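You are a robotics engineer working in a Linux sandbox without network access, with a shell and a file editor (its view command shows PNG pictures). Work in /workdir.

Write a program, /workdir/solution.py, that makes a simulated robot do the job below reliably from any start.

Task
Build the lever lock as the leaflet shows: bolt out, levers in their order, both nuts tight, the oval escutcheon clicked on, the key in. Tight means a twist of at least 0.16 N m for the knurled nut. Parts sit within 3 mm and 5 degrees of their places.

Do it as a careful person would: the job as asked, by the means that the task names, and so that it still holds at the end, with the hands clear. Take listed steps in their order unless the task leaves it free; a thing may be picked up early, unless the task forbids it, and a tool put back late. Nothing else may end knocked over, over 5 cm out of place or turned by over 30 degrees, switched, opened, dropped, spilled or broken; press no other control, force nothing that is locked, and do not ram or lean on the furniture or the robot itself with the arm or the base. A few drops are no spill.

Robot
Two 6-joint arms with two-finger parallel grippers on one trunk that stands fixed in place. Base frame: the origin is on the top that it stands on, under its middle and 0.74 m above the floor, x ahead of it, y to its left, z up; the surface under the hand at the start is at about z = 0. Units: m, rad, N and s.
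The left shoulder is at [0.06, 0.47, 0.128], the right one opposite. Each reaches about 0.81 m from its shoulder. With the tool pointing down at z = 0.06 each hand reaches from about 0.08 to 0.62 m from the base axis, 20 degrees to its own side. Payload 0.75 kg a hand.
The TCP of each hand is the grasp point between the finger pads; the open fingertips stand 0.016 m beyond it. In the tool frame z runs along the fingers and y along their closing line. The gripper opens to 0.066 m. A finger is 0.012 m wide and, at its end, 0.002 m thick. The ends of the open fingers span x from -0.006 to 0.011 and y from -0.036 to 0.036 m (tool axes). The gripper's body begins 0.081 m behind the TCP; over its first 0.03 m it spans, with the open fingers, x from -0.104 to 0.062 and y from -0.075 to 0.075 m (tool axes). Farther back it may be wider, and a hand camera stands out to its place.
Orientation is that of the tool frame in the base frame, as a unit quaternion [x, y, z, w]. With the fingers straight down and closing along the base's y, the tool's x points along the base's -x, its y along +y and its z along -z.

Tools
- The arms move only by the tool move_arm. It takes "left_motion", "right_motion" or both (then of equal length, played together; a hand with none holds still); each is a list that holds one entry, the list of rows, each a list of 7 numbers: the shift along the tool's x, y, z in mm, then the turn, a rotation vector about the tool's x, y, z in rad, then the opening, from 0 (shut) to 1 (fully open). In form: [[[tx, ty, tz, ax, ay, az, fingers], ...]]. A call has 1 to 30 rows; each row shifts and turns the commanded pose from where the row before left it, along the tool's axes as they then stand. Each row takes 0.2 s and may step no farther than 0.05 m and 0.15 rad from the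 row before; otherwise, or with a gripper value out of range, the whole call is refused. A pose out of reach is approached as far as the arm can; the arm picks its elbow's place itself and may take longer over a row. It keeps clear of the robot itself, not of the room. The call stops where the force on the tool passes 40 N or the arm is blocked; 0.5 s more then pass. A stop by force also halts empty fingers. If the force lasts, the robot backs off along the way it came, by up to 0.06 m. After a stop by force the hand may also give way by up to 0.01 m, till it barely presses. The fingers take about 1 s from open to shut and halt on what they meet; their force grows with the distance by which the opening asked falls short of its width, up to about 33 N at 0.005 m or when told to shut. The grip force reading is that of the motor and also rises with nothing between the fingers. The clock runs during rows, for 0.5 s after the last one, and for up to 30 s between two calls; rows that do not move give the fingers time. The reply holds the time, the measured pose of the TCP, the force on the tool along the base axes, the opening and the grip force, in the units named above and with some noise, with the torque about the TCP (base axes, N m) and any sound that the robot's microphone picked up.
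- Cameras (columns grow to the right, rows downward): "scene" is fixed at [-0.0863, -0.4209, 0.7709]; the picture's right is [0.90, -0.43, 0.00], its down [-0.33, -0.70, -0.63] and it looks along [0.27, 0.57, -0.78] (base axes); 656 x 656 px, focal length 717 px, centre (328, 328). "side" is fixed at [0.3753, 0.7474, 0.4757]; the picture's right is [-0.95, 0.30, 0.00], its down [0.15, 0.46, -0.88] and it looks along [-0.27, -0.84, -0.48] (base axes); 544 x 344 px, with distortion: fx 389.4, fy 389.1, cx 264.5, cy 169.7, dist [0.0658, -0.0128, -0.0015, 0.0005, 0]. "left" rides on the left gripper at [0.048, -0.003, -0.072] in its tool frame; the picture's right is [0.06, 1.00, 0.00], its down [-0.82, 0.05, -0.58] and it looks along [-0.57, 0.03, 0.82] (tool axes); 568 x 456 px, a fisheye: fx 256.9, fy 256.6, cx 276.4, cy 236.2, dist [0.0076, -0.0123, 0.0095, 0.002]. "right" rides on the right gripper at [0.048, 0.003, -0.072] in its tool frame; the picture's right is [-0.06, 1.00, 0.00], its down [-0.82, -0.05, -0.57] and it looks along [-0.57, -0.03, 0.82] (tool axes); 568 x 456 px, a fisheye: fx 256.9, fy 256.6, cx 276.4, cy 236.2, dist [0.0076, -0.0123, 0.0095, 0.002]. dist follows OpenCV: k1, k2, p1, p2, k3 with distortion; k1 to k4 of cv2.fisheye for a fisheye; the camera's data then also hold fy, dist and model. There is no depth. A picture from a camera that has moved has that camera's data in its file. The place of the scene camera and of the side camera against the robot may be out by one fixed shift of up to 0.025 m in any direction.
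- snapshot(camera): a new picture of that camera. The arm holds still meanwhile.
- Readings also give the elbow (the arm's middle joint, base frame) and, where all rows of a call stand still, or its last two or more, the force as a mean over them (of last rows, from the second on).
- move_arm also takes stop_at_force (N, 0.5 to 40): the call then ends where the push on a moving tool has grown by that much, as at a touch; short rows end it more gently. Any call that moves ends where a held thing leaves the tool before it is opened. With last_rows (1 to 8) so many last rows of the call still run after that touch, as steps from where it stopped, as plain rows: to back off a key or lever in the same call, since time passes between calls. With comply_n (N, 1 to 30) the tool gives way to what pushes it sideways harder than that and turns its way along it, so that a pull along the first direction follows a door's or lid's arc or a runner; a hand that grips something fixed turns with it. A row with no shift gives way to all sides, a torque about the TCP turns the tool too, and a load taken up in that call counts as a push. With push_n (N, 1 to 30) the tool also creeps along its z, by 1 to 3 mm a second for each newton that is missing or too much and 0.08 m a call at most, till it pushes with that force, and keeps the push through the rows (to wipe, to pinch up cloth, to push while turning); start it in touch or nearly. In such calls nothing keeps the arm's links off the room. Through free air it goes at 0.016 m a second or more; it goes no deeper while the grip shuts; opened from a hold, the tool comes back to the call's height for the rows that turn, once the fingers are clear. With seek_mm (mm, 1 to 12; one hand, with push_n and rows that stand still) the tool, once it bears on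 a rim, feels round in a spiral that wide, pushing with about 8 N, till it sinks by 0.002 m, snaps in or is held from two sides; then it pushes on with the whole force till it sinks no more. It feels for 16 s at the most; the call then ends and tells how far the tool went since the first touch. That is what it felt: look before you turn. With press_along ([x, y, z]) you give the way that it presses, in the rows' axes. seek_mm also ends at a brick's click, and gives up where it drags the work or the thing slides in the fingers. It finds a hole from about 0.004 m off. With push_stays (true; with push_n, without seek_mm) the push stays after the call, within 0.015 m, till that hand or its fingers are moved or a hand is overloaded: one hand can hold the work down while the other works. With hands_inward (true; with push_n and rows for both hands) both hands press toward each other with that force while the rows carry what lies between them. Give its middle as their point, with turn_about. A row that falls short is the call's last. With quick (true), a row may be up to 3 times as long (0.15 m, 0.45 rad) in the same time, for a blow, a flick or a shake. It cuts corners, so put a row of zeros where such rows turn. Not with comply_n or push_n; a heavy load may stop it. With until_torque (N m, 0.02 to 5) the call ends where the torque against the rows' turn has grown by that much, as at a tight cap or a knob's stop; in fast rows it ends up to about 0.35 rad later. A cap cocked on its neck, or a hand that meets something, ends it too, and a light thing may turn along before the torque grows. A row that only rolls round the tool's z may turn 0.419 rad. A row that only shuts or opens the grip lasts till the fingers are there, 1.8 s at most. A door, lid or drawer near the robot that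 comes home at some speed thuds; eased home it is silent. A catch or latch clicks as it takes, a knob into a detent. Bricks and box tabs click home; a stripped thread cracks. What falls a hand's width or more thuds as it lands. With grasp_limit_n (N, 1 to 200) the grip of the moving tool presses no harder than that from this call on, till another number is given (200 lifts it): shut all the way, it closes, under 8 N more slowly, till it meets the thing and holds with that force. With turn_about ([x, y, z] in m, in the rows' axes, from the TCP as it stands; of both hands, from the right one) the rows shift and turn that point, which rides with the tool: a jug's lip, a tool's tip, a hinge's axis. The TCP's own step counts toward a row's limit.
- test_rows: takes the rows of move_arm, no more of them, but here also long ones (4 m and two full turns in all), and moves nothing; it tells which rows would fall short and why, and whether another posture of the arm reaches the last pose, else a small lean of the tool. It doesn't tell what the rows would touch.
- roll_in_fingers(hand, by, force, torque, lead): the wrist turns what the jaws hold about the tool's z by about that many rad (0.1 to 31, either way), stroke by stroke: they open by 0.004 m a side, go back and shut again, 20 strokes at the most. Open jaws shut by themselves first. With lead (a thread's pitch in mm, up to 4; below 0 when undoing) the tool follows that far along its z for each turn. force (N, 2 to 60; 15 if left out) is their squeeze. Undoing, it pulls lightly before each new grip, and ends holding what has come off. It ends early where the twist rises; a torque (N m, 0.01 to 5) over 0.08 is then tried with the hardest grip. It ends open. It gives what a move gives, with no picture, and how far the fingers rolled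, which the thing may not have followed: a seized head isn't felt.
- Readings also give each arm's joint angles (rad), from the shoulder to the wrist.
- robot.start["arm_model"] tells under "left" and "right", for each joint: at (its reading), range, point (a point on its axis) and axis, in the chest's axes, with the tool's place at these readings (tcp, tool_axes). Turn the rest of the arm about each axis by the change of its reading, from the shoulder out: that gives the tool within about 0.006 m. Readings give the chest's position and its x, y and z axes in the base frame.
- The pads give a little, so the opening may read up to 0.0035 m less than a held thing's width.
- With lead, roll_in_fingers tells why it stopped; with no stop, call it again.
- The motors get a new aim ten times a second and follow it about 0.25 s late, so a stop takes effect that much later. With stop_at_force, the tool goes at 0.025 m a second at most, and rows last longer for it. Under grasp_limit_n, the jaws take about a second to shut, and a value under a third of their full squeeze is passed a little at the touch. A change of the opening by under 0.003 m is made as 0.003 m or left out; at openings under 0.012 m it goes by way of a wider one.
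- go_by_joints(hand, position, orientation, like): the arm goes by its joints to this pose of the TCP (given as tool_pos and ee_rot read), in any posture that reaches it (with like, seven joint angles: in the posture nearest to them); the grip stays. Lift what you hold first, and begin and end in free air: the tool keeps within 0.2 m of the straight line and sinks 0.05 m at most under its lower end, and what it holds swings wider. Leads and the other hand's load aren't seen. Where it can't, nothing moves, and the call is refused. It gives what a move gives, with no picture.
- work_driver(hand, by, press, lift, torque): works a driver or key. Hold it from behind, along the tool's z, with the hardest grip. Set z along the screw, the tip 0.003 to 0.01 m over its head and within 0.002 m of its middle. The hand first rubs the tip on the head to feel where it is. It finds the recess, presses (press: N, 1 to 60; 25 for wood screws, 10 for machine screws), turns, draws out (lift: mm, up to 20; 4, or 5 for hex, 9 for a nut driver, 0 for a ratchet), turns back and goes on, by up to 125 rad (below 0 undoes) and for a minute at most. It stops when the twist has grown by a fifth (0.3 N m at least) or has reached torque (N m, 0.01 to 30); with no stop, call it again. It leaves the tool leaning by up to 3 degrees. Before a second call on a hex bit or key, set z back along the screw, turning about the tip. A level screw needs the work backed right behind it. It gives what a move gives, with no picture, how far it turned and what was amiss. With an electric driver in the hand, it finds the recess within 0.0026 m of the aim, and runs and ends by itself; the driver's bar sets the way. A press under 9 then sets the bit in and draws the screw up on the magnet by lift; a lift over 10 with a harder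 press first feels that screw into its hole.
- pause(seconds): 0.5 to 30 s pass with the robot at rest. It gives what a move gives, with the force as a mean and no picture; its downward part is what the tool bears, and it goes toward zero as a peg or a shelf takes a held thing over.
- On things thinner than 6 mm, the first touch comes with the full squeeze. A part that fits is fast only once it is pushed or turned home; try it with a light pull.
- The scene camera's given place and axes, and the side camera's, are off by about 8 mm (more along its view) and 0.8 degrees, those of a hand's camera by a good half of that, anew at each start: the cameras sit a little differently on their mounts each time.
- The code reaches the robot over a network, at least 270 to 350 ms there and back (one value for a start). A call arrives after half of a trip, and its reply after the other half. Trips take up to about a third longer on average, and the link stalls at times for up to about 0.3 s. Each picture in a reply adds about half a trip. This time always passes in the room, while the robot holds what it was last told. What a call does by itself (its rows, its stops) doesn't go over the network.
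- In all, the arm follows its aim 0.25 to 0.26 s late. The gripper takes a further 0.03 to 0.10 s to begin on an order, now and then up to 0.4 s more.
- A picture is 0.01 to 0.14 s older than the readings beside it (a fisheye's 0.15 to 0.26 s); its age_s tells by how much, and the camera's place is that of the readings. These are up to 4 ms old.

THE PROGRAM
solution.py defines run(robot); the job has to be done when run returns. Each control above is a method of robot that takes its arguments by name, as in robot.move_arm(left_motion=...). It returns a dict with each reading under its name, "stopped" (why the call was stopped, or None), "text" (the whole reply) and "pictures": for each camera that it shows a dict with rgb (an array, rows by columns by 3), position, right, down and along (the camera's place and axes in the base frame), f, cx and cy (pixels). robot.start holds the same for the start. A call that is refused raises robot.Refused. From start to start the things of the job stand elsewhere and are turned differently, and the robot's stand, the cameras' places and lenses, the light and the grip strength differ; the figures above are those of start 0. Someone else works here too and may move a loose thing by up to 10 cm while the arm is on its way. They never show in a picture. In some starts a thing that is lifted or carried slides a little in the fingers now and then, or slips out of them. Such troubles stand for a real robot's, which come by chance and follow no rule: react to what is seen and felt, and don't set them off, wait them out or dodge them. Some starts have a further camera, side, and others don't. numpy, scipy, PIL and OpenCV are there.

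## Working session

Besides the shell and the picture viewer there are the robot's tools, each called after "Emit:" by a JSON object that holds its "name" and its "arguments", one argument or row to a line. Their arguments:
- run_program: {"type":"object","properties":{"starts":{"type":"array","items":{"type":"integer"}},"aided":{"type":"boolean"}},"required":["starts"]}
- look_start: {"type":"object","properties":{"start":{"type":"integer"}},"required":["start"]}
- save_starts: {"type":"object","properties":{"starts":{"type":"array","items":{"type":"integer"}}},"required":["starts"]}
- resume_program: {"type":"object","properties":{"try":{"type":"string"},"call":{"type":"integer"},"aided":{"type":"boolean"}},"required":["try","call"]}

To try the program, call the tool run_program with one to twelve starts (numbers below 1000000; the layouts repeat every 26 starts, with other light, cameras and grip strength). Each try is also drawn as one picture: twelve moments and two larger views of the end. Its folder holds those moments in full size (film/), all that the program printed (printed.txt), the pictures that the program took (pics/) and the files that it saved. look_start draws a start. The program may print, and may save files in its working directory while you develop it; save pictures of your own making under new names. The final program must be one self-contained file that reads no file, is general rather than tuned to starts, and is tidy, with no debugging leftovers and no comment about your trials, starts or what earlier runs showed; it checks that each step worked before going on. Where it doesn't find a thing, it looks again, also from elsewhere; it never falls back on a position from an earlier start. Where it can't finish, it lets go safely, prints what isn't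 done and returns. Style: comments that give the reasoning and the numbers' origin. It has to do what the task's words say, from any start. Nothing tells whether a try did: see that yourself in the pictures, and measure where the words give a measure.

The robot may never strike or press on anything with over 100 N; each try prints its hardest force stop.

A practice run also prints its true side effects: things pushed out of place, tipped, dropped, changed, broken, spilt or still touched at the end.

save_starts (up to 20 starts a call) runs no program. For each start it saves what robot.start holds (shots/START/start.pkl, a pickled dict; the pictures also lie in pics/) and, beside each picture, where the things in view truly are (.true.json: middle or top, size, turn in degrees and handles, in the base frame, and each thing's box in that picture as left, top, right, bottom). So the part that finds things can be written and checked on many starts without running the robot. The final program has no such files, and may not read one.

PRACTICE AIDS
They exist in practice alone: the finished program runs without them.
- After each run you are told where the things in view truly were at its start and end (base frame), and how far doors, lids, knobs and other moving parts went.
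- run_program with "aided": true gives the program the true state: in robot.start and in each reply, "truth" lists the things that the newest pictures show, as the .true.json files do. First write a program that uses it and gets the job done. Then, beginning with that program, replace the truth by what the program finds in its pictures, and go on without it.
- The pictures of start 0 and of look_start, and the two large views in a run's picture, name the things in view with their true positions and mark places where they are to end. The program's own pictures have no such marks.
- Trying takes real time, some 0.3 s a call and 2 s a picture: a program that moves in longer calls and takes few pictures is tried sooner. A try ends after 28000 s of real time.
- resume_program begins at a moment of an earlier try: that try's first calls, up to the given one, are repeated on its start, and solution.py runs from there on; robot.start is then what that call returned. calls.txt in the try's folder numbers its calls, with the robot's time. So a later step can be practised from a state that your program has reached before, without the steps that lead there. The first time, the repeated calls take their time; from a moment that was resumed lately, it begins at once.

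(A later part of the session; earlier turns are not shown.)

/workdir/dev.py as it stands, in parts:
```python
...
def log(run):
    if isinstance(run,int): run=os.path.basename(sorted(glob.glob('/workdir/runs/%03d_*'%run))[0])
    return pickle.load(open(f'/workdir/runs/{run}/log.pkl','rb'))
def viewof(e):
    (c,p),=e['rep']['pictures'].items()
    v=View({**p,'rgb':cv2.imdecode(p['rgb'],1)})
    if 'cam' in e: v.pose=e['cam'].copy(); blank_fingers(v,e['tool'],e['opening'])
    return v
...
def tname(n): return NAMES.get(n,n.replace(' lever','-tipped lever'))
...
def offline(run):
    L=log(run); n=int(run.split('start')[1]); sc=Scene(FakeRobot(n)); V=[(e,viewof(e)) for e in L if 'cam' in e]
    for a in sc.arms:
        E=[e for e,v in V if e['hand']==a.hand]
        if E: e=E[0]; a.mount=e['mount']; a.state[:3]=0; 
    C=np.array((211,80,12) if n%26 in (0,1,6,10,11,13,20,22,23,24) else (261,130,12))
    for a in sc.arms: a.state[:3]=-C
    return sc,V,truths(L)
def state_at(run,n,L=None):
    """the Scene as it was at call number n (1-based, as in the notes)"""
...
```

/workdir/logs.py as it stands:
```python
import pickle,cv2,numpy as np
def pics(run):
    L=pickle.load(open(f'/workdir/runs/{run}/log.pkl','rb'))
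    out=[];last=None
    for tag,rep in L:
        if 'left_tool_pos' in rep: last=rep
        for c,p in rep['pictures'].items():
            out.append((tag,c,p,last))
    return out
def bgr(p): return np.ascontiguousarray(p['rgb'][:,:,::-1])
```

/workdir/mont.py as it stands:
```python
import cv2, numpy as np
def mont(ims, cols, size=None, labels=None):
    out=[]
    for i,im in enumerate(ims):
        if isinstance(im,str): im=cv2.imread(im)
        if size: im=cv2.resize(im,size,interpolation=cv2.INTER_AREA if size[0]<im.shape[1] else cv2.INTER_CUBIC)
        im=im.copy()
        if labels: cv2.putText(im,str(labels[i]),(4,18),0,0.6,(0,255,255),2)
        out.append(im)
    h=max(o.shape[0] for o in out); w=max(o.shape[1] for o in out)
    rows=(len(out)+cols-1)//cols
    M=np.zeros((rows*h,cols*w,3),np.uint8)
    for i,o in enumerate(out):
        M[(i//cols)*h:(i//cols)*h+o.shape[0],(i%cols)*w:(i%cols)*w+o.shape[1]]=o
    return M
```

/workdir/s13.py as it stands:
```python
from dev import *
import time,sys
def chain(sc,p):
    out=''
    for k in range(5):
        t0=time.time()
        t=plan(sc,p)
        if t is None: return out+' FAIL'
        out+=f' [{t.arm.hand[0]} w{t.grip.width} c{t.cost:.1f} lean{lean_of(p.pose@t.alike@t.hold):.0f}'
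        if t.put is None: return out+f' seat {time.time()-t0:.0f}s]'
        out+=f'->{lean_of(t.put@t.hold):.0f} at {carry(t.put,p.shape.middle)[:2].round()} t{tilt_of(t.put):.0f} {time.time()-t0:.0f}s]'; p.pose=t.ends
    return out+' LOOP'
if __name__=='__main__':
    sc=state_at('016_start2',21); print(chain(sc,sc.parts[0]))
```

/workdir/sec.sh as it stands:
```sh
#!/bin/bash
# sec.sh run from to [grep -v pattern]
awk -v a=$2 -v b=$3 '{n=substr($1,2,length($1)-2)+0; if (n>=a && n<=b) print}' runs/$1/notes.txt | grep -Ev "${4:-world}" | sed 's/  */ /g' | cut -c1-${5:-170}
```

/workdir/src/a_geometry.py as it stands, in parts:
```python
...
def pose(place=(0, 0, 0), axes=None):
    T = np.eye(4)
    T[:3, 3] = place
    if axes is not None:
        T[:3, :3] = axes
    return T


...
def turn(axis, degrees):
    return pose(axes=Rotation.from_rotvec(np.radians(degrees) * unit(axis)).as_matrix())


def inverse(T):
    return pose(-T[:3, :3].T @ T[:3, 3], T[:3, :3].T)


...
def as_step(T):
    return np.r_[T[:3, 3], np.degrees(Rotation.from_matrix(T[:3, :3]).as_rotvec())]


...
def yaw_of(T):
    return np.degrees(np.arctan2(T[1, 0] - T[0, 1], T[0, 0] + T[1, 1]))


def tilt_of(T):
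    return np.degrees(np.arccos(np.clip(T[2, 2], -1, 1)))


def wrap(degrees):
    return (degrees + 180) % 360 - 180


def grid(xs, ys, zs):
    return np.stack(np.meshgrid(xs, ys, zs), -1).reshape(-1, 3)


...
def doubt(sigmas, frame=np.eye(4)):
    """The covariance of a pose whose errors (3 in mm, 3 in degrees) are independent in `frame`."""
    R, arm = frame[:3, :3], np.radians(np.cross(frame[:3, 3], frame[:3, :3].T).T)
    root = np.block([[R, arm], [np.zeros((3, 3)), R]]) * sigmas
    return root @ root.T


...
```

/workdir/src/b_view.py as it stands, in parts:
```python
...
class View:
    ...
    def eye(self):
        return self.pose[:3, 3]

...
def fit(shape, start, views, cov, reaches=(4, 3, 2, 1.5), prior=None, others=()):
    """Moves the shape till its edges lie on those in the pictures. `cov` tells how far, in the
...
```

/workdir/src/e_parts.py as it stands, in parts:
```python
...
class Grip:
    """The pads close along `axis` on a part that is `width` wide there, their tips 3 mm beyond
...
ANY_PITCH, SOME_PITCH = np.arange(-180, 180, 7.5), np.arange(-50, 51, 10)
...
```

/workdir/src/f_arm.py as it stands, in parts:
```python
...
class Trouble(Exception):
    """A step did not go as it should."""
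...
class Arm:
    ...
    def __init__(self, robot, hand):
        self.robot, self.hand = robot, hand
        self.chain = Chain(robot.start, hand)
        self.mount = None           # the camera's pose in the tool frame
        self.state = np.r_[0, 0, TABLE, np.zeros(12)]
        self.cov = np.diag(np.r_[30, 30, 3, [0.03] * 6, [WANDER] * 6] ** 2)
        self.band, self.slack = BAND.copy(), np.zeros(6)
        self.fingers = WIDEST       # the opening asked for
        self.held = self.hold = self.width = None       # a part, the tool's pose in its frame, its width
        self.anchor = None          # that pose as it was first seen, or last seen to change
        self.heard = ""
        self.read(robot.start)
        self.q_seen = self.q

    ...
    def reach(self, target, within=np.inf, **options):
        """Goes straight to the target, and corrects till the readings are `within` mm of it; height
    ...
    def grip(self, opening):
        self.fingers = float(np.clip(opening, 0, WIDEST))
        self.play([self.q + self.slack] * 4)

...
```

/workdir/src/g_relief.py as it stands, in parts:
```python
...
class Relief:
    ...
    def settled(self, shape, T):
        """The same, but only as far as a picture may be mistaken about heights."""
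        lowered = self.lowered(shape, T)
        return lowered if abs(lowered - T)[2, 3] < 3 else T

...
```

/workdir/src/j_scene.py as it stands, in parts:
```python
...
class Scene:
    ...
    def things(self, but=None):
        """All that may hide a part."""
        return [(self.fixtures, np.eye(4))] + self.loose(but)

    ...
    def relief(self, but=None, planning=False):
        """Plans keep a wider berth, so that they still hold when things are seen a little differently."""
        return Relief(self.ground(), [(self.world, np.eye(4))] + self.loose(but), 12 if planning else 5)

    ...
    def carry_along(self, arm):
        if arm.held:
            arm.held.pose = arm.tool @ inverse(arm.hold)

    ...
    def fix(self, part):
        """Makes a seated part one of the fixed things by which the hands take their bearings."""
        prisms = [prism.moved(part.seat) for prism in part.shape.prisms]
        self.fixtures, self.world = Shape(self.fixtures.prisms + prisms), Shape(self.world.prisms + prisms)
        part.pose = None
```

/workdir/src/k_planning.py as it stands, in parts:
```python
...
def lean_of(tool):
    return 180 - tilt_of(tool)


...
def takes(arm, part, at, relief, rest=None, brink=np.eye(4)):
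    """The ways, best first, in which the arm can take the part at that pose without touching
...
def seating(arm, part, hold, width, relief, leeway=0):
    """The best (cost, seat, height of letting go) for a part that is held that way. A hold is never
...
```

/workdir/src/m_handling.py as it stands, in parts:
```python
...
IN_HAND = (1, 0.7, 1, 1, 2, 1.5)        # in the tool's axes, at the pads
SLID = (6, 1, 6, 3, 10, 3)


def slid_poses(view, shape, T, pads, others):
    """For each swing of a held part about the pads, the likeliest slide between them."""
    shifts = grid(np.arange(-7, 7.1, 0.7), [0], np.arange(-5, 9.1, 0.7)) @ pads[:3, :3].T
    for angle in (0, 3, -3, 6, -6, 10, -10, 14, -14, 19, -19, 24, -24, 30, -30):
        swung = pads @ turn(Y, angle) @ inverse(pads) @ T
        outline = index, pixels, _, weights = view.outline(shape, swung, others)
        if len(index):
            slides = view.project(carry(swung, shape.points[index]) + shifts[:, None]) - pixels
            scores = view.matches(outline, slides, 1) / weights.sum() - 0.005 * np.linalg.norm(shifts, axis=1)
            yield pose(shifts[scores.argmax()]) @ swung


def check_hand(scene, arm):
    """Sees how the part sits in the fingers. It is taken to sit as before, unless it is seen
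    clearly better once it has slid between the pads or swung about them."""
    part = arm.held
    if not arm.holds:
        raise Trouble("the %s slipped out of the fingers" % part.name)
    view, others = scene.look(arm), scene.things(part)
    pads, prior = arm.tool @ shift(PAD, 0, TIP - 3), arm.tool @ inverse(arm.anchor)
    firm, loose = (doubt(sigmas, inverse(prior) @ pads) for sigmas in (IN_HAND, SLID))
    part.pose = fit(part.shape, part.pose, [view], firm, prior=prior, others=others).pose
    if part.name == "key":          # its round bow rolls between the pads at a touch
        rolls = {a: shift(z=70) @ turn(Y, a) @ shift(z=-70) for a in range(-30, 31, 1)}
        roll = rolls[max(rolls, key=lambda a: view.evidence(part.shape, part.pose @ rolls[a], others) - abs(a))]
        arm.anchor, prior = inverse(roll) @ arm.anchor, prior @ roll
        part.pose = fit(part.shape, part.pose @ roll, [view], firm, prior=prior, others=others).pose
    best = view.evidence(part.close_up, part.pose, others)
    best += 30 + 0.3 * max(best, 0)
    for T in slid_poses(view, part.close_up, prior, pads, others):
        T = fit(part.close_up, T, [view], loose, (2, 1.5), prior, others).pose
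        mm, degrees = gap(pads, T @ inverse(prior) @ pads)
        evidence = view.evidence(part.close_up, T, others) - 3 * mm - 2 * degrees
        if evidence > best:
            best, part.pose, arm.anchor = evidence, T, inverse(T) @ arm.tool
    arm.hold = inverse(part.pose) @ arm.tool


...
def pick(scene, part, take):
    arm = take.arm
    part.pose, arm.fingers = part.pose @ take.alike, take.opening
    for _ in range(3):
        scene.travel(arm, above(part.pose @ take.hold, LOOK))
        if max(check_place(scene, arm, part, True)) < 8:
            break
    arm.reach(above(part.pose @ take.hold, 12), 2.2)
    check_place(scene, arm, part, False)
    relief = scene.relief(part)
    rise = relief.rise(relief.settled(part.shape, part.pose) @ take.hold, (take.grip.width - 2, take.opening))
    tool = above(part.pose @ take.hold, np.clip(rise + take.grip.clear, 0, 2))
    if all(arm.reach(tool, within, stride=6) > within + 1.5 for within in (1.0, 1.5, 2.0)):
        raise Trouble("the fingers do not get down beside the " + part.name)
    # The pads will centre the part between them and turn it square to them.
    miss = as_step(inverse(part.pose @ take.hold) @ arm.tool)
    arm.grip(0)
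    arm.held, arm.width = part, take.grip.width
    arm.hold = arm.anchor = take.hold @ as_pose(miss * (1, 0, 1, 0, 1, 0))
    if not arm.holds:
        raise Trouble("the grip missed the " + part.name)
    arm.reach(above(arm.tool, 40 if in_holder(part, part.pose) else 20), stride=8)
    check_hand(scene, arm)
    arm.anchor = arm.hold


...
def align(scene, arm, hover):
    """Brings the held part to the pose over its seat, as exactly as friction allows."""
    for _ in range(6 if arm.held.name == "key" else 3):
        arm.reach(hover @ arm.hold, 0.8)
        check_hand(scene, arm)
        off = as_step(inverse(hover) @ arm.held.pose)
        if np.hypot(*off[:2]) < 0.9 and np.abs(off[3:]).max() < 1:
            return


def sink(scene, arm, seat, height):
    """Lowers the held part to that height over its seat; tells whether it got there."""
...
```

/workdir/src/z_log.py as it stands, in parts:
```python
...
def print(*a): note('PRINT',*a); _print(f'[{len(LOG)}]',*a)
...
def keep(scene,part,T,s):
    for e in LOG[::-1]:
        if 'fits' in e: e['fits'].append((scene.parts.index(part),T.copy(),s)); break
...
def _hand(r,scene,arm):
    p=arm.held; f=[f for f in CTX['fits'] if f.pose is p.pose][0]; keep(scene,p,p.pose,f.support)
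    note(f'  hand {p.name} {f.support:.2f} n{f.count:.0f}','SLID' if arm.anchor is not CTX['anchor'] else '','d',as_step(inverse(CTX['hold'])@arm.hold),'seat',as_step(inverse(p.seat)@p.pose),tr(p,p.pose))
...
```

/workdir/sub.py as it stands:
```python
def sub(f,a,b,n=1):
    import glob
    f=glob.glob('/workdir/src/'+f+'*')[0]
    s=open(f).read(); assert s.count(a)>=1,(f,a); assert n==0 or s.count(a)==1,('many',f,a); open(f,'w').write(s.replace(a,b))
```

View /workdir/v/a.png

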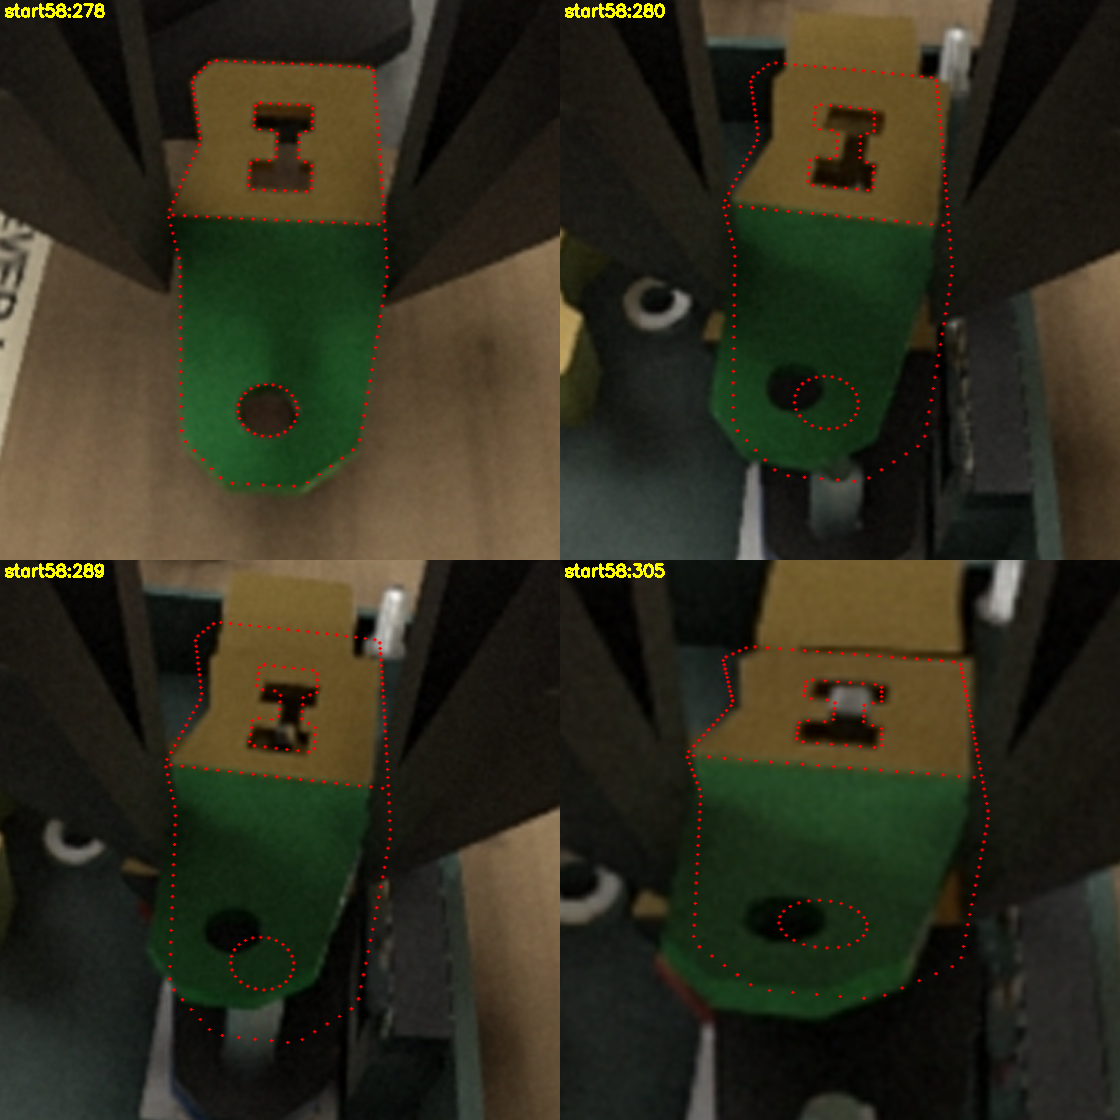

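```bash
cd /workdir && sed -n '/def outline/,$p' src/b_view.py; sed -n '/^def log/,$p' dev.py; cat s25.py
```

```text
    def outline(self, shape, T, others=()):
        """The shape's visible samples: their indices, pixels, normals in the picture and weights."""
        index = np.flatnonzero(shape.seen_from(carry(inverse(T), self.eye)))
        points = carry(T, shape.points[index])
        pixels = self.project(points)
        keep = self.is_free(pixels) if len(index) else np.zeros(0, bool)
        lifted = points + 0.5 * unit(self.eye - points)
        for other, place in others:
            back = inverse(place)
            keep[keep] = ~other.hides(carry(back, lifted[keep]), carry(back, self.eye))
        index, points, pixels = index[keep], points[keep], pixels[keep]
        tangents = shape.tangents[index] @ T[:3, :3].T
        along = unit(self.project(points + 0.2 * tangents) - pixels)
        broadside = np.linalg.norm(np.cross(tangents, unit(self.eye - points)), axis=1)
        return index, pixels, along[:, ::-1] * (1, -1), shape.weights[index] * broadside

    def matches(self, outline, slides, spread):
        """For each slide of an outline over the picture (one for all its samples, or one for
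        each), the weight of the samples that lie on edges."""
        _, pixels, normals, weights = outline
        maps, stride = self.edge_maps(spread), len(pixels) // 200 + 1
        way = np.round(np.arctan2(normals[::stride, 1], normals[::stride, 0]) * 8 / np.pi).astype(int) % 8
        at = np.round(pixels[::stride] + slides.reshape(len(slides), -1, 2)[:, ::stride]).astype(int)
        at = np.clip(at, 0, (maps.shape[2] - 1, maps.shape[1] - 1))
        return maps[way, at[..., 1], at[..., 0]] @ weights[::stride] * stride / 255

    def trace(self, pixels, normals, reach):
        """Looks `reach` pixels to both sides of each pixel for the likeliest edge. Gives its
        offset, its strength (0 to 1) and which way it turns brighter."""
        steps = np.arange(-reach - 1.5, reach + 1.6, 0.5)
        along = normals[:, ::-1] * (1, -1)
        line = pixels[:, None] + normals[:, None] * steps[:, None]
        profile = sum(self.sample(self.smoothed, line + k * along[:, None]) for k in (-1, 0, 1)) / 3
        slope = profile[:, 2:] - profile[:, :-2]
        steep = np.sqrt((slope ** 2).mean(2))
        strength = steep / (profile[:, 1:-1].mean(2) + 40)
        strength = strength ** 2 / (strength ** 2 + 0.03 ** 2) * self.is_free(line[:, 1:-1])
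        peak = (steep[:, 1:-1] >= steep[:, :-2]) & (steep[:, 1:-1] > steep[:, 2:])
        merit = peak * strength[:, 1:-1] * steep[:, 1:-1] ** 0.3 * np.exp(-(steps[2:-2] / (reach + 0.5)) ** 2)
        rows, best = np.arange(len(pixels)), merit.argmax(1) + 1
        left, mid, right = (steep[rows, best + k] for k in (-1, 0, 1))
        offset = steps[best + 1] + 0.25 * np.clip((right - left) / np.maximum(2 * mid - left - right, 1e-6), -1, 1)
        found = strength[rows, best] * (merit.max(1) > 0)
        return offset, found, slope[rows, best].mean(1) / np.maximum(mid, 1e-6)

    def evidence(self, shape, T, others):
        """How many pixels more of the shape's edges are found than chance, which finds 0.4 of
        them, would give. Edges that fall together in the picture count once."""
        index, pixels, normals, weights = self.outline(shape, T, others)
        if not len(index):
            return 0.0
        offset, found, _ = self.trace(pixels, normals, 1.5)
        lengths = weights * shape.spacing * self.focal[0] / np.linalg.norm(carry(T, shape.points[index]) - self.eye, axis=1)
        apart = pixels[:, None] - pixels
        near = np.exp(-((apart * normals).sum(2) / 2.5) ** 2 - (cross2(apart, normals) / 5) ** 2) * (normals @ normals.T) ** 8
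        crowd = near @ lengths / (5 * np.sqrt(np.pi))
        return (lengths / np.maximum(crowd, 1)) @ (found * np.exp(-(offset / 1.2) ** 2) - 0.4)


class Fit:
    """A fitted pose, its covariance, how much of the shape's visible edges was found there
    (0 to 1), and how many samples that rests on."""

    def __init__(self, T, cov, support=0.0, count=0.0):
        self.pose, self.cov, self.support, self.count = T, cov, support, count
        self.rating = support


def fit(shape, start, views, cov, reaches=(4, 3, 2, 1.5), prior=None, others=()):
    """Moves the shape till its edges lie on those in the pictures. `cov` tells how far, in the
    shape's own axes, the pose is expected to differ from `prior`. A seventh unknown takes up
    glare, which makes bright faces look a fraction of a pixel wider all round."""
    T, glare = start, 0.0
    prior = start if prior is None else prior
    pull = np.eye(7) / 0.4 ** 2
    pull[:6, :6] = np.linalg.inv(cov)
    for reach in reaches:
        traces = []
        for view in views:
            index, pixels, normals, weights = view.outline(shape, T, others)
            if len(index):
                offset, found, sign = view.trace(pixels, normals, reach)
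                aims = (pixels * normals).sum(1) + offset
                traces.append((view, shape.points[index], normals, aims, weights, found, sign))
        if not traces:
            return Fit(prior, cov)
        for _ in range(3):
            H, g = pull.copy(), -pull @ np.r_[as_step(inverse(prior) @ T), glare]
            support = count = 0.0
            for view, points, normals, aims, weights, found, sign in traces:
                at = (view.project(carry(T, points + 0.05 * np.eye(4, 3)[:, None])) * normals).sum(2)
                across = (at[:3] - at[3]).T / 0.05
                J = np.c_[across, np.radians(np.cross(points, across)), -sign]
                miss = aims - at[3] + glare * sign
                # Neighbouring samples err together, so each counts as if it were off by a pixel.
                w = weights * found / (1 + (miss / (0.3 * reach + 0.1)) ** 2) ** 2
                H += J.T @ (J * w[:, None])
                g += J.T @ (w * miss)
                support += (weights * found * np.exp(-(miss / 1.2) ** 2)).sum()
                count += weights.sum()
            step = np.linalg.solve(H, g)
            T, glare = T @ as_pose(step[:6]), glare + step[6]
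    return Fit(T, np.linalg.inv(H)[:6, :6], support / max(count, 1e-6), count)


def sweep(view, shape, poses, radius, spread=2, others=(), keep=4):
    """Slides the shape, at each of the poses, up to `radius` pixels over the picture. Gives the
    best (score, pose); a slide is taken as a swing of the pose about the camera."""
    steps = np.arange(-(radius // spread) * spread, radius + 1, spread)
    slides = grid(steps, steps, [0])[:, :2]
    results = []
    for T in poses:
        outline = _, pixels, _, weights = view.outline(shape, T, others)
        if len(pixels) < 8:
            continue
        scores = view.matches(outline, slides, spread) / weights.sum()
        middle = pixels.mean(0)
        a, b = view.rays(np.array([middle, middle + slides[scores.argmax()]]))
        swing = pose(axes=Rotation.from_rotvec(np.cross(a, b)).as_matrix())
        results.append((scores.max(), pose(view.eye) @ swing @ pose(-view.eye) @ T))
    return sorted(results, key=lambda result: -result[0])[:keep]


def slide(views, shape, T, radius):
    """Slides the shape level by up to `radius` mm, in all views at once; gives the best (score, pose)."""
    steps = np.linspace(-radius, radius, 13)
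    shifts, middle = grid(steps, steps, [0]), carry(T, shape.middle)
    scores, count = 0, 10
    for view in views:
        outline = view.outline(shape, T)
        if len(outline[0]):
            spread = int(np.clip(round(0.8 * radius / 6 * view.focal[0] / np.linalg.norm(view.eye - middle)), 1, 4))
            scores = scores + view.matches(outline, view.project(middle + shifts) - view.project(middle), spread)
            count += outline[3].sum()
    return np.max(scores) / count, pose(shifts[np.argmax(scores)]) @ T
def log(run):
    if isinstance(run,int): run=os.path.basename(sorted(glob.glob('/workdir/runs/%03d_*'%run))[0])
    return pickle.load(open(f'/workdir/runs/{run}/log.pkl','rb'))
def viewof(e):
    (c,p),=e['rep']['pictures'].items()
    v=View({**p,'rgb':cv2.imdecode(p['rgb'],1)})
    if 'cam' in e: v.pose=e['cam'].copy(); blank_fingers(v,e['tool'],e['opening'])
    return v
def img(v,sc=1): return cv2.rotate(cv2.resize(v.rgb.astype(np.uint8)[:,:,::-1],None,fx=sc,fy=sc,interpolation=cv2.INTER_CUBIC),cv2.ROTATE_180)
KIT=kit(); WORLD=Shape(fixture_prisms()+board_prisms())
def show(e,sc=2,crop=None,world=False):
    v=viewof(e); items=[(KIT[i].shape,T) for i,T,s in e.get('fits',[])]
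    if world or not items: items.append((WORLD,np.eye(4)))
    return overlay(v,items,sc,crop,pad=40)
def views(run): return [(e,viewof(e)) for e in log(run) if 'cam' in e]
NAMES={'bolt':'lock bolt','cap':'lock cap','nut':'knurled nut','escutcheon':'oval escutcheon','key':'six-lever key'}
def tname(n): return NAMES.get(n,n.replace(' lever','-tipped lever'))
def truths(L):
    """name -> list of (centre in world, yaw, tilt), first seen in the log"""
    T={}
    for e in L:
        for t in e['rep'].get('truth') or []:
            l=T.setdefault(t['name'],[])
            if (t['name']=='knurled nut' and all(np.linalg.norm(np.array(t['centre'])-u['centre'])>0.01 for u in l)) or not l: l.append(t)
    C=np.r_[np.array(T['lever lock case'][0]['centre'][:2])*1000,12]
    return {n:[(np.array(t['centre'])*1000-C,wrap(t['yaw']+90),t.get('tilt',0)) for t in l] for n,l in T.items()}
def crop_at(v,P,r=30,size=240):
    u=v.project(P); d=np.linalg.norm(P-v.eye); k=r*257/d
    if not v.is_free(u[None])[0]: return None
    M=np.array([[-2*k/size,0,u[0]+k],[0,-2*k/size,u[1]+k]])
    return cv2.warpAffine(v.rgb.astype(np.uint8)[:,:,::-1].copy(),M,(size,size),flags=cv2.INTER_CUBIC|cv2.WARP_INVERSE_MAP)
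RUNS=[f'013_start{s}' for s in range(6)]+[f'014_start{s}' for s in (6,13,15,18,19,20,21,28,29,30)]
class FakeRobot:
    def __init__(s,n): s.start=startof(n if os.path.exists(f'/workdir/shots/{n}') else n%26)
def offline(run):
    L=log(run); n=int(run.split('start')[1]); sc=Scene(FakeRobot(n)); V=[(e,viewof(e)) for e in L if 'cam' in e]
    for a in sc.arms:
        E=[e for e,v in V if e['hand']==a.hand]
        if E: e=E[0]; a.mount=e['mount']; a.state[:3]=0; 
    C=np.array((211,80,12) if n%26 in (0,1,6,10,11,13,20,22,23,24) else (261,130,12))
    for a in sc.arms: a.state[:3]=-C
    return sc,V,truths(L)
def state_at(run,n,L=None):
    """the Scene as it was at call number n (1-based, as in the notes)"""
    L=L or log(run); s=int(run.split('start')[1]); sc=Scene(FakeRobot(s))
    for e in L[:n]:
        if 'cam' in e:
            a=sc.left if e['hand']=='left' else sc.right
            a.mount=e['mount']; a.state=e['state'].copy(); a.q_seen=e['q'].copy(); sc.leaflet=e['leaflet']
            for p,T in zip(sc.parts,e['parts']): p.pose=None if T is None else T.copy()
            for i,T,_ in e['fits']: sc.parts[i].pose=T.copy()
        if 'left_tool_pos' in e['rep']:
            for a in sc.arms: a.read(e['rep'])
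    return sc
# replay check_hand for the key
from dev import *
import time
for run in sys.argv[1:]:
    L=log(run); C=[t for x in L for t in x['rep'].get('truth') or [] if t['name']=='lever lock case']
    ns=[i+1 for i,e in enumerate(L) if e['tag']=='key' and e.get('hold') is not None]
    hold=anchor=None; last=-9; out=[]
    for n in ns[:40]:
        e=L[n-1]; sc=state_at(run,n,L); sc.fix(sc.parts[9]); k=sc.parts[-1]; arm=sc.left if e['hand']=='left' else sc.right
        if hold is None or any(x['tag']=='key' and 'cam' in x and x.get('hold') is None for x in L[last:n-1]): hold=anchor=e['hold']; first=True
        arm.held,arm.hold,arm.anchor,arm.width=k,hold,anchor,28; last=n
        v=viewof(e); sc.look=lambda a:(sc.carry_along(a),v)[1]
        t0=time.time()
        try: check_hand(sc,arm)
        except Trouble as t: out.append(f'{n} lost'); continue
        hold,anchor=arm.hold,arm.anchor
        if first: anchor=hold; first=False
        T=[t for t in e['rep']['truth'] if t['name']=='six-lever key']
        c=[t for t in e['rep']['truth'] if t['name']=='lever lock case'] or C
        m=np.array(T[0]['centre'])*1000-np.r_[np.array(c[0]['centre'][:2])*1000,12] if T else np.zeros(3)
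        old=[f for f in e['fits'] if f[0]==13]
        out.append(f"{n} t{tilt_of(k.pose):.0f}/{T[0]['tilt'] if T else -1}(old {tilt_of(old[0][1]) if old else -1:.0f}) e{np.hypot(*(k.middle-m)[:2]):.1f}")
    print(run,' | '.join(out),flush=True)
```

```bash
cd /workdir && cat > p.py <<'EOF'
from sub import sub
sub('m_', '''def slid_poses(view, shape, T, pads, others):
    """For each swing of a held part about the pads, the likeliest slide between them."""
    shifts = grid(np.arange(-7, 7.1, 0.7), [0], np.arange(-5, 9.1, 0.7)) @ pads[:3, :3].T
    for angle in (0, 3, -3, 6, -6, 10, -10, 14, -14, 19, -19, 24, -24, 30, -30):
        swung = pads @ turn(Y, angle) @ inverse(pads) @ T
''','''def slid_poses(view, shape, T, pads, others, twists):
    """For each swing of a held part about the pads and each twist, the likeliest slide between them."""
    shifts = grid(np.arange(-9, 9.1, 0.75), [0], np.arange(-5, 9.1, 0.7)) @ pads[:3, :3].T
    for twist, angle in itertools.product(twists, (0, 3, -3, 6, -6, 10, -10, 14, -14, 19, -19, 24, -24, 30, -30)):
        swung = pads @ turn(Y, angle) @ turn(Z, twist) @ inverse(pads) @ T
''')
sub('m_', '''    clearly better once it has slid between the pads or swung about them."""''',
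'''    clearly better once it has slid between the pads or swung about them. Tells whether it is
    made out well enough to go by."""''')
sub('m_', '''    firm, loose = (doubt(sigmas, inverse(prior) @ pads) for sigmas in (IN_HAND, SLID))
    part.pose = fit(part.shape, part.pose, [view], firm, prior=prior, others=others).pose
''','''    firm = doubt(IN_HAND, inverse(prior) @ pads)
    found = fit(part.shape, part.pose, [view], firm, prior=prior, others=others)
    # Where its sides are not parallel, a slide twists it too, and the pads come nearer together.
    twisted = part.name != "key" and (abs(arm.opening - arm.anchor_opening) > 0.5 or found.support < 0.6)
    loose = doubt(TWISTED if twisted else SLID, inverse(prior) @ pads)
    part.pose = found.pose
''')
sub('m_', '''    for T in slid_poses(view, part.close_up, prior, pads, others):
        T = fit(part.close_up, T, [view], loose, (2, 1.5), prior, others).pose
''','''    for T in slid_poses(view, part.close_up, prior, pads, others, (0, 5, -5, 10, -10) if twisted else (0,)):
        T = fit(part.close_up, T, [view], loose, (3, 2, 1.5)[not twisted:], prior, others).pose
''')
sub('m_', '''            best, part.pose, arm.anchor = evidence, T, inverse(T) @ arm.tool
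    arm.hold = inverse(part.pose) @ arm.tool
''','''            best, part.pose = evidence, T
            arm.anchor, arm.anchor_opening = inverse(T) @ arm.tool, arm.opening
    arm.hold = inverse(part.pose) @ arm.tool
    return part.name == "key" or fit(part.shape, part.pose, [view], firm, (1.5,), others=others).support > 0.48
''')
sub('m_', '''SLID = (6, 1, 6, 3, 10, 3)
''','''SLID = (6, 1, 6, 3, 10, 3)
TWISTED = (8, 2, 6, 6, 10, 10)
''')
sub('m_', '''    arm.held, arm.width = part, take.grip.width
''','''    arm.held, arm.width, arm.anchor_opening = part, take.grip.width, arm.opening
''')
sub('m_', '''        arm.reach(hover @ arm.hold, 0.8)
        check_hand(scene, arm)
        off = as_step(inverse(hover) @ arm.held.pose)
        if np.hypot(*off[:2]) < 0.9 and np.abs(off[3:]).max() < 1:
            return
''','''        arm.reach(hover @ arm.hold, 0.8)
        clear = check_hand(scene, arm)
        off = as_step(inverse(hover) @ arm.held.pose)
        if clear and np.hypot(*off[:2]) < 0.9 and np.abs(off[3:]).max() < 1:
            return
    if not clear:
        raise Trouble("it is not clear how the %s sits in the fingers" % arm.held.name)
''')
sub('f_', '''        self.anchor = None          # that pose as it was first seen, or last seen to change
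''','''        self.anchor = None          # that pose as it was first seen, or last seen to change
        self.anchor_opening = None  # and the opening then
''')
sub('z_', '''    p=arm.held; f=[f for f in CTX['fits'] if f.pose is p.pose][0]; keep(scene,p,p.pose,f.support)''','''    p=arm.held; f=CTX['fits'][-1] if p.name!='key' else [f for f in CTX['fits'] if f.pose is p.pose][0]; keep(scene,p,p.pose,f.support)''')
EOF
python3 p.py; cat > s28.py <<'EOF'
# replay check_hand: s28.py RUN:from-to ...
from dev import *
import time
for arg in sys.argv[1:]:
    run,r=arg.split(':'); a,b=map(int,r.split('-'))
    L=log(run); C=[t for x in L for t in x['rep'].get('truth') or [] if t['name']=='lever lock case']
    ns=[i+1 for i,e in enumerate(L) if a<=i+1<=b and e.get('hold') is not None and e['fits']]
    hold=anchor=None; last=-9; out=[]
    for n in ns:
        e=L[n-1]; sc=state_at(run,n,L); i=e['fits'][0][0]; k=sc.parts[i]; arm=sc.left if e['hand']=='left' else sc.right
        if i>9: sc.fix(sc.parts[9])
        if hold is None or any('cam' in x and x.get('hold') is None for x in L[last:n-1]): hold=anchor=e['hold']; first=True; ao=arm.opening; w=ao+1; out.append('\n '+k.name)
        arm.held,arm.hold,arm.anchor,arm.width,arm.anchor_opening=k,hold,anchor,w,ao; last=n
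        v=viewof(e); sc.look=lambda a:(sc.carry_along(a),v)[1]
        t0=time.time()
        try: ok=check_hand(sc,arm)
        except Trouble as t: out.append(f'{n} lost'); continue
        slid=arm.anchor is not anchor
        hold,anchor,ao=arm.hold,arm.anchor,arm.anchor_opening
        if first: anchor=hold; first=False
        c=[t for t in e['rep']['truth'] if t['name']=='lever lock case'] or C
        T=[t for t in e['rep']['truth'] if t['name']==tname(k.name)]
        if not T: continue
        ms=[np.array(t['centre'])*1000-np.r_[np.array(c[0]['centre'][:2])*1000,12] for t in T]; j=np.argmin([np.linalg.norm(m-k.middle) for m in ms]); m,t=ms[j],T[j]
        s=fit(k.shape,k.pose,[v],np.eye(6)*.01,(1.5,),others=sc.things(k)).support
        out.append(f"{n}{'*' if slid else ''}{'' if ok else '!!'} s{s:.2f} e{np.hypot(*(k.middle-m)[:2]):.1f},{(k.middle-m)[2]:.0f} y{wrap(yaw_of(k.pose)-t['yaw']-90):.0f} t{tilt_of(k.pose):.0f}/{t['tilt']}"+(f" {time.time()-t0:.0f}s" if time.time()-t0>1.5 else ''))
    print(run,' | '.join(out),flush=True)
EOF
python3 s28.py 023_start58:276-308 023_start71:25-62 022_start62:305-350 023_start76:400-416
```

```text
023_start58 
 green lever | 278 s0.88 e0.4,1 y0 t0/1 | 280* s0.79 e0.3,1 y-0 t1/0 4s | 284 s0.61 e0.5,1 y-0 t4/5 | 289 s0.63 e0.2,0 y-0 t4/6 | 291 s0.66 e1.4,0 y0 t4/6 | 296* s0.76 e0.3,-0 y-0 t8/8 4s | 301 s0.58 e1.2,-0 y1 t8/12 4s | 303 s0.58 e1.2,-0 y1 t8/12 4s | 305* s0.83 e0.2,-1 y0 t18/18 3s | 307* s0.81 e1.6,1 y-0 t21/21 3s
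023_start71 
 spring comb | 33 s0.61 e0.4,1 y180 t2/1 5s | 35 s0.69 e0.6,-0 y180 t2/1 | 37 s0.61 e0.5,1 y-180 t0/2 6s | 
 spring comb | 56* s0.63 e0.4,2 y-180 t3/0 6s | 59 s0.60 e0.4,0 y180 t2/4 6s
022_start62 
 green lever | 312 s0.88 e0.4,1 y0 t0/1 | 314 s0.90 e0.8,1 y-0 t1/1 | 
 green lever | 340 s0.92 e1.1,1 y-0 t1/1 | 342 s0.81 e0.8,0 y0 t1/0 | 345 s0.76 e0.3,0 y0 t0/0 | 347 s0.66 e0.1,-0 y1 t0/6 | 349 s0.67 e0.5,-1 y-0 t2/6
023_start76 
 nut | 406 s0.63 e0.7,1 y-64 t0/1 | 410* s0.79 e0.5,-0 y-68 t7/10 3s
```

```bash
cd /workdir && cat > p.py <<'EOF'
from sub import sub
sub('m_', "found.support < 0.6)", "found.support < 0.55)")
EOF
python3 p.py; cat > s29.py <<'EOF'
from s13 import *
for run in sys.argv[1:]:
    sc,V,TR=offline(run); sc.leaflet,P=pickle.load(open('v/%s.pkl'%run,'rb'))
    for p,T in zip(sc.parts,P): p.pose=T
    for p in sc.parts[:7]: p.pose=p.seat
    p=sc.parts[7]; w=28.6
    for y in (25,27,28,30):
        p.grips=[Grip((-0.3,y,-0.5),X,w,4,SOME_PITCH[1:-1],clear=-1.2)]
        r=sc.relief(p,True); p.pose=r.settled(p.shape,p.pose)
        o=[(t.cost,seating(t.arm,p,t.hold,w,r),lean_of(p.pose@t.hold),t.hold[2,3]) for t in takes(sc.left,p,p.pose,r)[:4]]
        print(run,y,[f'{c:.1f}+{s[0]:.1f} drop{s[2]:.1f} lean{l:.0f}' for c,s,l,z in o])
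    p.grips=[Grip((0.7,2,-0.5),X,22,4,SOME_PITCH[1:-1],clear=-1.2)]
    o=[(t.cost,seating(t.arm,p,t.hold,22,r),lean_of(p.pose@t.hold),t.hold[2,3]) for t in takes(sc.left,p,p.pose,r)[:4]]
    print(run,'end',[f'{c:.1f}+{s[0]:.1f} drop{s[2]:.1f} lean{l:.0f}' for c,s,l,z in o])
EOF
python3 s29.py 014_start13 014_start20 013_start0 013_start1 014_start19
```

```text
014_start13 25 ['1.2+inf drop0.0 lean20', '1.5+inf drop0.0 lean30', '1.8+inf drop0.0 lean40', '2.1+inf drop0.0 lean20']
014_start13 27 ['1.2+inf drop0.0 lean20', '1.5+inf drop0.0 lean30', '1.8+inf drop0.0 lean40', '2.4+inf drop0.0 lean20']
014_start13 28 ['1.4+inf drop0.0 lean20', '1.5+inf drop0.0 lean30', '1.8+inf drop0.0 lean40', '2.6+inf drop0.0 lean20']
014_start13 30 ['1.5+inf drop0.0 lean30', '1.8+inf drop0.0 lean40', '1.9+inf drop0.0 lean20', '2.9+inf drop0.0 lean30']
014_start13 end ['2.3+9.5 drop7.2 lean10', '2.7+9.9 drop7.5 lean20', '2.7+9.3 drop7.2 lean10', '2.9+9.0 drop6.8 lean0']
014_start20 25 ['1.2+inf drop0.0 lean20', '1.5+inf drop0.0 lean30', '1.8+inf drop0.0 lean40', '2.1+inf drop0.0 lean20']
014_start20 27 ['1.2+inf drop0.0 lean20', '1.5+inf drop0.0 lean30', '1.8+inf drop0.0 lean40', '2.5+inf drop0.0 lean20']
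014_start20 28 ['1.5+inf drop0.0 lean20', '1.5+inf drop0.0 lean30', '1.8+inf drop0.0 lean40', '2.7+inf drop0.0 lean20']
014_start20 30 ['1.5+inf drop0.0 lean30', '1.8+inf drop0.0 lean40', '2.0+inf drop0.0 lean20', '2.9+inf drop0.0 lean30']
014_start20 end ['2.3+8.9 drop7.2 lean10', '2.7+9.3 drop7.5 lean20', '2.7+8.8 drop7.2 lean10', '2.9+8.4 drop6.8 lean0']
013_start0 25 ['1.2+inf drop0.0 lean20', '1.5+inf drop0.0 lean30', '1.8+inf drop0.0 lean40', '2.1+inf drop0.0 lean20']
013_start0 27 ['1.2+inf drop0.0 lean20', '1.5+inf drop0.0 lean30', '1.8+inf drop0.0 lean40', '2.4+inf drop0.0 lean20']
013_start0 28 ['1.5+inf drop0.0 lean20', '1.5+inf drop0.0 lean30', '1.8+inf drop0.0 lean40', '2.7+inf drop0.0 lean20']
013_start0 30 ['1.5+inf drop0.0 lean30', '1.8+inf drop0.0 lean40', '1.9+inf drop0.0 lean20', '2.9+inf drop0.0 lean30']
013_start0 end ['2.3+9.2 drop7.2 lean10', '2.7+9.6 drop7.5 lean20', '2.7+9.1 drop7.2 lean10', '2.9+8.8 drop6.8 lean0']
013_start1 25 ['1.2+inf drop0.0 lean20', '1.5+inf drop0.0 lean30', '1.8+inf drop0.0 lean40', '2.1+inf drop0.0 lean20']
013_start1 27 ['1.2+inf drop0.0 lean20', '1.5+inf drop0.0 lean30', '1.8+inf drop0.0 lean40', '2.4+inf drop0.0 lean20']
013_start1 28 ['1.4+inf drop0.0 lean20', '1.5+inf drop0.0 lean30', '1.8+inf drop0.0 lean40', '2.7+inf drop0.0 lean20']
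013_start1 30 ['1.5+inf drop0.0 lean30', '1.8+inf drop0.0 lean40', '1.9+inf drop0.0 lean20', '2.9+inf drop0.0 lean30']
013_start1 end ['2.3+8.8 drop7.2 lean10', '2.7+9.2 drop7.5 lean20', '2.7+8.7 drop7.2 lean10', '2.9+8.3 drop6.8 lean0']
014_start19 25 ['3.6+inf drop0.0 lean40', '4.4+inf drop0.0 lean40', '4.9+inf drop0.0 lean30']
014_start19 27 ['4.0+inf drop0.0 lean40', '4.8+inf drop0.0 lean40']
014_start19 28 ['4.1+inf drop0.0 lean40', '5.0+inf drop0.0 lean40']
014_start19 30 ['4.5+inf drop0.0 lean40', '5.3+inf drop0.0 lean40']
014_start19 end ['3.0+9.9 drop8.9 lean30', '3.0+9.8 drop8.9 lean30', '3.1+9.1 drop7.5 lean20', '3.3+10.3 drop9.3 lean40']
```

```bash
cd /workdir && cat > p.py <<'EOF'
from sub import sub
sub('e_', '''    places = [((14 - belly) / 2, 57.5, 14 + belly, 0), ((14 - belly) / 2, 25, 14 + belly, 4), (0.7, 2, 22, 7)]
    grips = [Grip((x, y, -0.5), X, width, 4, SOME_PITCH[1:-1], cost=cost, clear=-1.2) for x, y, width, cost in places]
    grips += [Grip((x, y, 1.2), X, width, 4, ANY_PITCH, False, clear=-1.2) for x, y, width, _ in places[::2]]
''','''    places = [((14 - belly) / 2, 57.5, 14 + belly, 0), (0.7, 2, 22, 7), ((14 - belly) / 2, 28, 14 + belly, 2)]
    grips = [Grip((x, y, -0.5), X, width, 4, SOME_PITCH[1:-1], cost=cost, clear=-1.2) for x, y, width, cost in places[:2]]
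    grips += [Grip((x, y, 1.2), X, width, 4, ANY_PITCH, False, cost=cost / 2, clear=-1.2) for x, y, width, cost in places]
''')
EOF
python3 p.py; ./sec.sh 023_start58 56 85 'world|examine|^\S+ move' 150; echo ...; ./sec.sh 023_start58 210 268 'world|examine|^\S+ move' 150; echo; ./sec.sh 023_start71 24 40 'world|examine' 150
```

```text
[56] inspect ward block True [-97.8 17. 8.3] y-170 t0
[56] take left 8.1 lean 0 [ 7.15 0. 23. 0. 180. 0. ] 64 None 0.1s
[56] -- pick
[58] track ward block 0.89 n161 d [ 0.02 -0.05 0.41 -0.13 -0.4 0.17] | err [0.2 0. 0.4] yaw 0.5 tilt 0.4/0
[58] rating 1.02
[60] track ward block 0.88 n162 d [-0.15 -0.07 0.08 -0.14 -0.28 -0.07] | err [0.4 0.1 0.6] yaw 0.4 tilt 0.3/0
[63] grip 0 -> 47.2 32.9
[64] STOPPED move_arm stopped in row 8 (left hand): the held thing left the tool; the commanded pose is now the measured one
[64] PRINT Trouble: the left hand was stopped
[64] -- put_away
[65] grip 29.0 -> 29.0 0.0
[66] -- put_away
[66] -- find
[68] inspect ward block True [-98.4 19.4 8.9] y-170 t0
[68] take left 8.3 lean 0 [ 0.85 0. 23. 180. -0. -0. ] 64 None 0.1s
[68] -- pick
[71] track ward block 0.87 n170 d [ 0.39 0.11 0.6 -0.13 0.68 -0.13] | err [ 0.1 -0.8 0.5] yaw -0.0 tilt 0.7/0
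[71] rating 0.95
[73] track ward block 0.85 n172 d [ 0.24 0.19 0.23 -0.03 0.42 0.01] | err [-0.1 -1. 0.7] yaw -0.0 tilt 0.4/0
[75] grip 0 -> 47.2 32.3
[77] hand ward block 0.79 n151 d [-0.72 -0.03 -0.09 -0.08 0.02 0.15] seat [ -61.71 13.21 16.23 -0.41 0.48 -170.16] | err [-0.6 -0.7 1.3] yaw -0.2 tilt
[77] -- lead_in
[81] hand ward block 0.84 n151 d [-0.36 -0.01 -1.54 -0.03 0.81 -0.06] seat [-1.03 -0.47 20.92 0.18 1.01 -0.64] | err [ 1.1 -0.5 0.8] yaw 0.4 tilt 1.0/
[85] hand ward block 0.84 n151 d [ 0.03 -0. -0.03 0.04 -0. 0.05] seat [-0.53 0.03 18.35 0.06 0.12 0.25] | err [0.5 0. 0.3] yaw 0.2 tilt 0.1/0
...
[211] track black lever 0.88 n198 d [-0.15 -0.27 0.37 -0.14 0.08 0.1 ] | err [0.7 1.1 1.3] yaw 0.0 tilt 0.2/0
[213] grip 0 -> 33.7 33.1
[215] hand black lever 0.85 n180 d [ 0.21 -0.2 -0.15 -0.04 -0.12 0.81] seat [ 46.58 259.99 17.11 -0.01 0.09 0.48] | err [0.9 1. 0.9] yaw -0.5 tilt 0.1
[215] -- lead_in
[216] STOPPED move_arm stopped in row 10 (left hand): the held thing left the tool; the commanded pose is now the measured one
[216] PRINT Trouble: the left hand was stopped on its way
[216] -- put_away
[217] grip 4.0 -> 4.0 0.0
[217] -- put_away
[217] -- find
[222] inspect black lever False [ 73.7 118.9 11.2] y0 t0
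[230] search black lever [ 79.4 188.5 10.6] y12 t12
[232] inspect black lever True [ 80. 188. 11.2] y12 t12
[232] take left 9.7 lean 3 [ -3.5 57.88 14.98 -122.05 122.05 10.68] 51.0 None 0.2s
[232] -- pick
[234] track black lever 0.81 n195 d [ 0.42 0.59 0.7 0.31 -0.3 0.33] | err [0.1 0.8 1.1] yaw -0.5 tilt 12.1/12
[234] rating 1.21
[236] track black lever 0.82 n193 d [-0.25 -0.34 -0.22 -0.01 0.14 -0.26] | err [0.1 0.4 1. ] yaw -0.7 tilt 12.2/12
[241] grip 0 -> 33.7 32.8
[243] hand black lever 0.81 n176 d [ 0.1 -0.18 0.24 -0.36 -0.14 0.01] seat [ 67.68 199.29 17.29 -11.89 1.05 12.83] | err [0.5 0.6 0.9] yaw -0.1 tilt 1
[243] -- lead_in
[245] hand black lever 0.75 n176 d [ 0.09 0.02 -0.08 -0.03 0.04 0.02] seat [ 0.28 2.97 20.65 1.19 -0.18 -0.21] | err [-0.1 0.9 -0.1] yaw -0.2 tilt 1.2
[248] hand black lever 0.74 n176 d [ 0.02 -0.03 -0.05 0.02 -0.03 0.08] seat [ 0.68 -0.24 21.8 0.08 0.27 0.22] | err [-0.9 0.7 -0.4] yaw 0.2 tilt 0.3/0
[250] hand black lever 0.77 n171 d [-0.01 -0.05 0.05 -0. -0.04 0.12] seat [ 0.41 0.09 12.34 -0.1 0.25 0.27] | err [-0.2 1.1 0.1] yaw 0.3 tilt 0.3/0
[252] hand black lever 0.79 n163 d [ 0.01 -0.01 -0.09 0.05 0.15 -0.02] seat [-0.01 0.47 2.92 -0.01 0.34 0.19] | err [-0.6 0.5 -0.3] yaw 0.2 tilt 0.3/0
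[253] grip 38.0 -> 37.7 0.1
[255] grip 66.0 -> 65.8 0.0
[255] -- check_seat
[256] track black lever 0.82 n187 d [ 0.04 0.12 0.58 -0.75 -0.23 0.38] | err [-0.6 0.1 1. ] yaw 0.4 tilt 0.8/0
[256] ===== green lever 881 s
[256] take left 18.2 lean 10 [ -0.3 19.64 11.76 -122.05 -122.05 -10.68] 44.6 None 0.4s
[256] -- pick
[259] track green lever 0.92 n189 d [-0.21 -0.26 -0.01 -0.16 -0.02 -0.3 ] | err [-0.9 1.6 0.2] yaw -0.1 tilt 0.2/0
[259] rating 0.72
[261] track green lever 0.92 n187 d [ 0.02 -0.01 0.19 0. -0.01 0.02] | err [-0.9 1.6 0.4] yaw -0.1 tilt 0.0/0
[263] grip 0 -> 27.7 33.0
[264] STOPPED move_arm stopped in row 6 (left hand): the held thing left the tool; the commanded pose is now the measured one
[264] PRINT Trouble: the left hand was stopped
[264] -- put_away
[265] grip 4.0 -> 4.0 0.0
[266] -- put_away
[266] -- find
[268] inspect green lever True [-82.4 250.9 11.8] y-0 t0
[268] take left 18.7 lean 10 [ -0.3 25.84 12.85 -122.05 122.05 10.68] 44.6 None 0.1s
[268] -- pick

[24] move 27.1 miss [ 1.9 -2.85 3.86] 0.68deg F [-0.3, 0.0, 0.6] open 60.1
[25] move 5.2 miss [-0.42 0.57 0.27] 0.10deg F [-0.1, -0.2, 1.2] open 60.1
[26] track spring comb 0.64 n166 d [-0.09 0.02 -0.24 -0.08 -0.21 -0.07] | err [ 0.2 -0.2 0.2] yaw 179.7 tilt 0.2/0
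[27] move 12.4 miss [-0.98 -0.43 1.54] 0.37deg F [0.6, 0.3, -0.4] open 60.1
[28] move 1.9 miss [-0.8 0.76 0.18] 0.05deg F [-1.0, -0.4, -0.1] open 60.1
[29] move 1.1 miss [-1.12 1.14 -0.03] 0.16deg F [-1.1, 1.6, -1.0] open 60.1
[30] move 1.6 miss [-1.52 1.41 -2.26] 0.49deg F [-0.7, 1.4, 0.0] open 60.1
[31] grip 0 -> 42.9 33.4
[32] move 20.0 miss [-0.24 0.57 -5.39] 0.60deg F [0.4, -0.6, -0.7] open 42.9
[33] hand spring comb 0.58 n139 d [ 0.29 0. -0.48 0.08 -1.14 -0.17] seat [ 58.16 28.88 12.14 2.1 -1.2 146.5 ] | err [ 0.1 -0.3 0.6] yaw 179.5 tilt 1.8
[33] -- lead_in
[33] PRINT Trouble: the spring comb cannot be seated as it is held
[33] -- put_away
[34] move 28.1 miss [-1.66 0.99 -1.54] 0.31deg F [0.6, 0.1, 0.0] open 42.9
[35] hand spring comb 0.69 n139 d [ 0.24 0.01 -0.46 0.04 -0.29 0.01] seat [ 56.3 29.82 38.34 2.98 -1.35 146.51] | err [ 0.4 -0.4 -0.2] yaw 179.5 tilt 
[35] -- set_down
[36] move 113.1 miss [1.27 0.87 3.91] 0.27deg F [-0.5, 2.2, 0.3] open 42.9
[37] hand spring comb 0.60 n139 d [-0.06 -0.02 0.04 -0.05 0.23 0.09] seat [ 49.78 -80.09 13.35 -0.61 0. 150.02] | err [ 0.5 -0.1 0.8] yaw -180.0 tilt 
[38] move 11.6 miss [ 1.28 -0.99 1.27] 0.52deg F [0.6, -1.0, 0.3] open 42.9
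[39] move 2.1 miss [-0.46 0.22 -1.18] 0.28deg F [-1.4, 1.6, -0.7] open 42.9
[40] move 4.9 miss [ 0.76 -1.45 1.68] 0.28deg F [0.0, -1.0, 3.7] open 42.9
```

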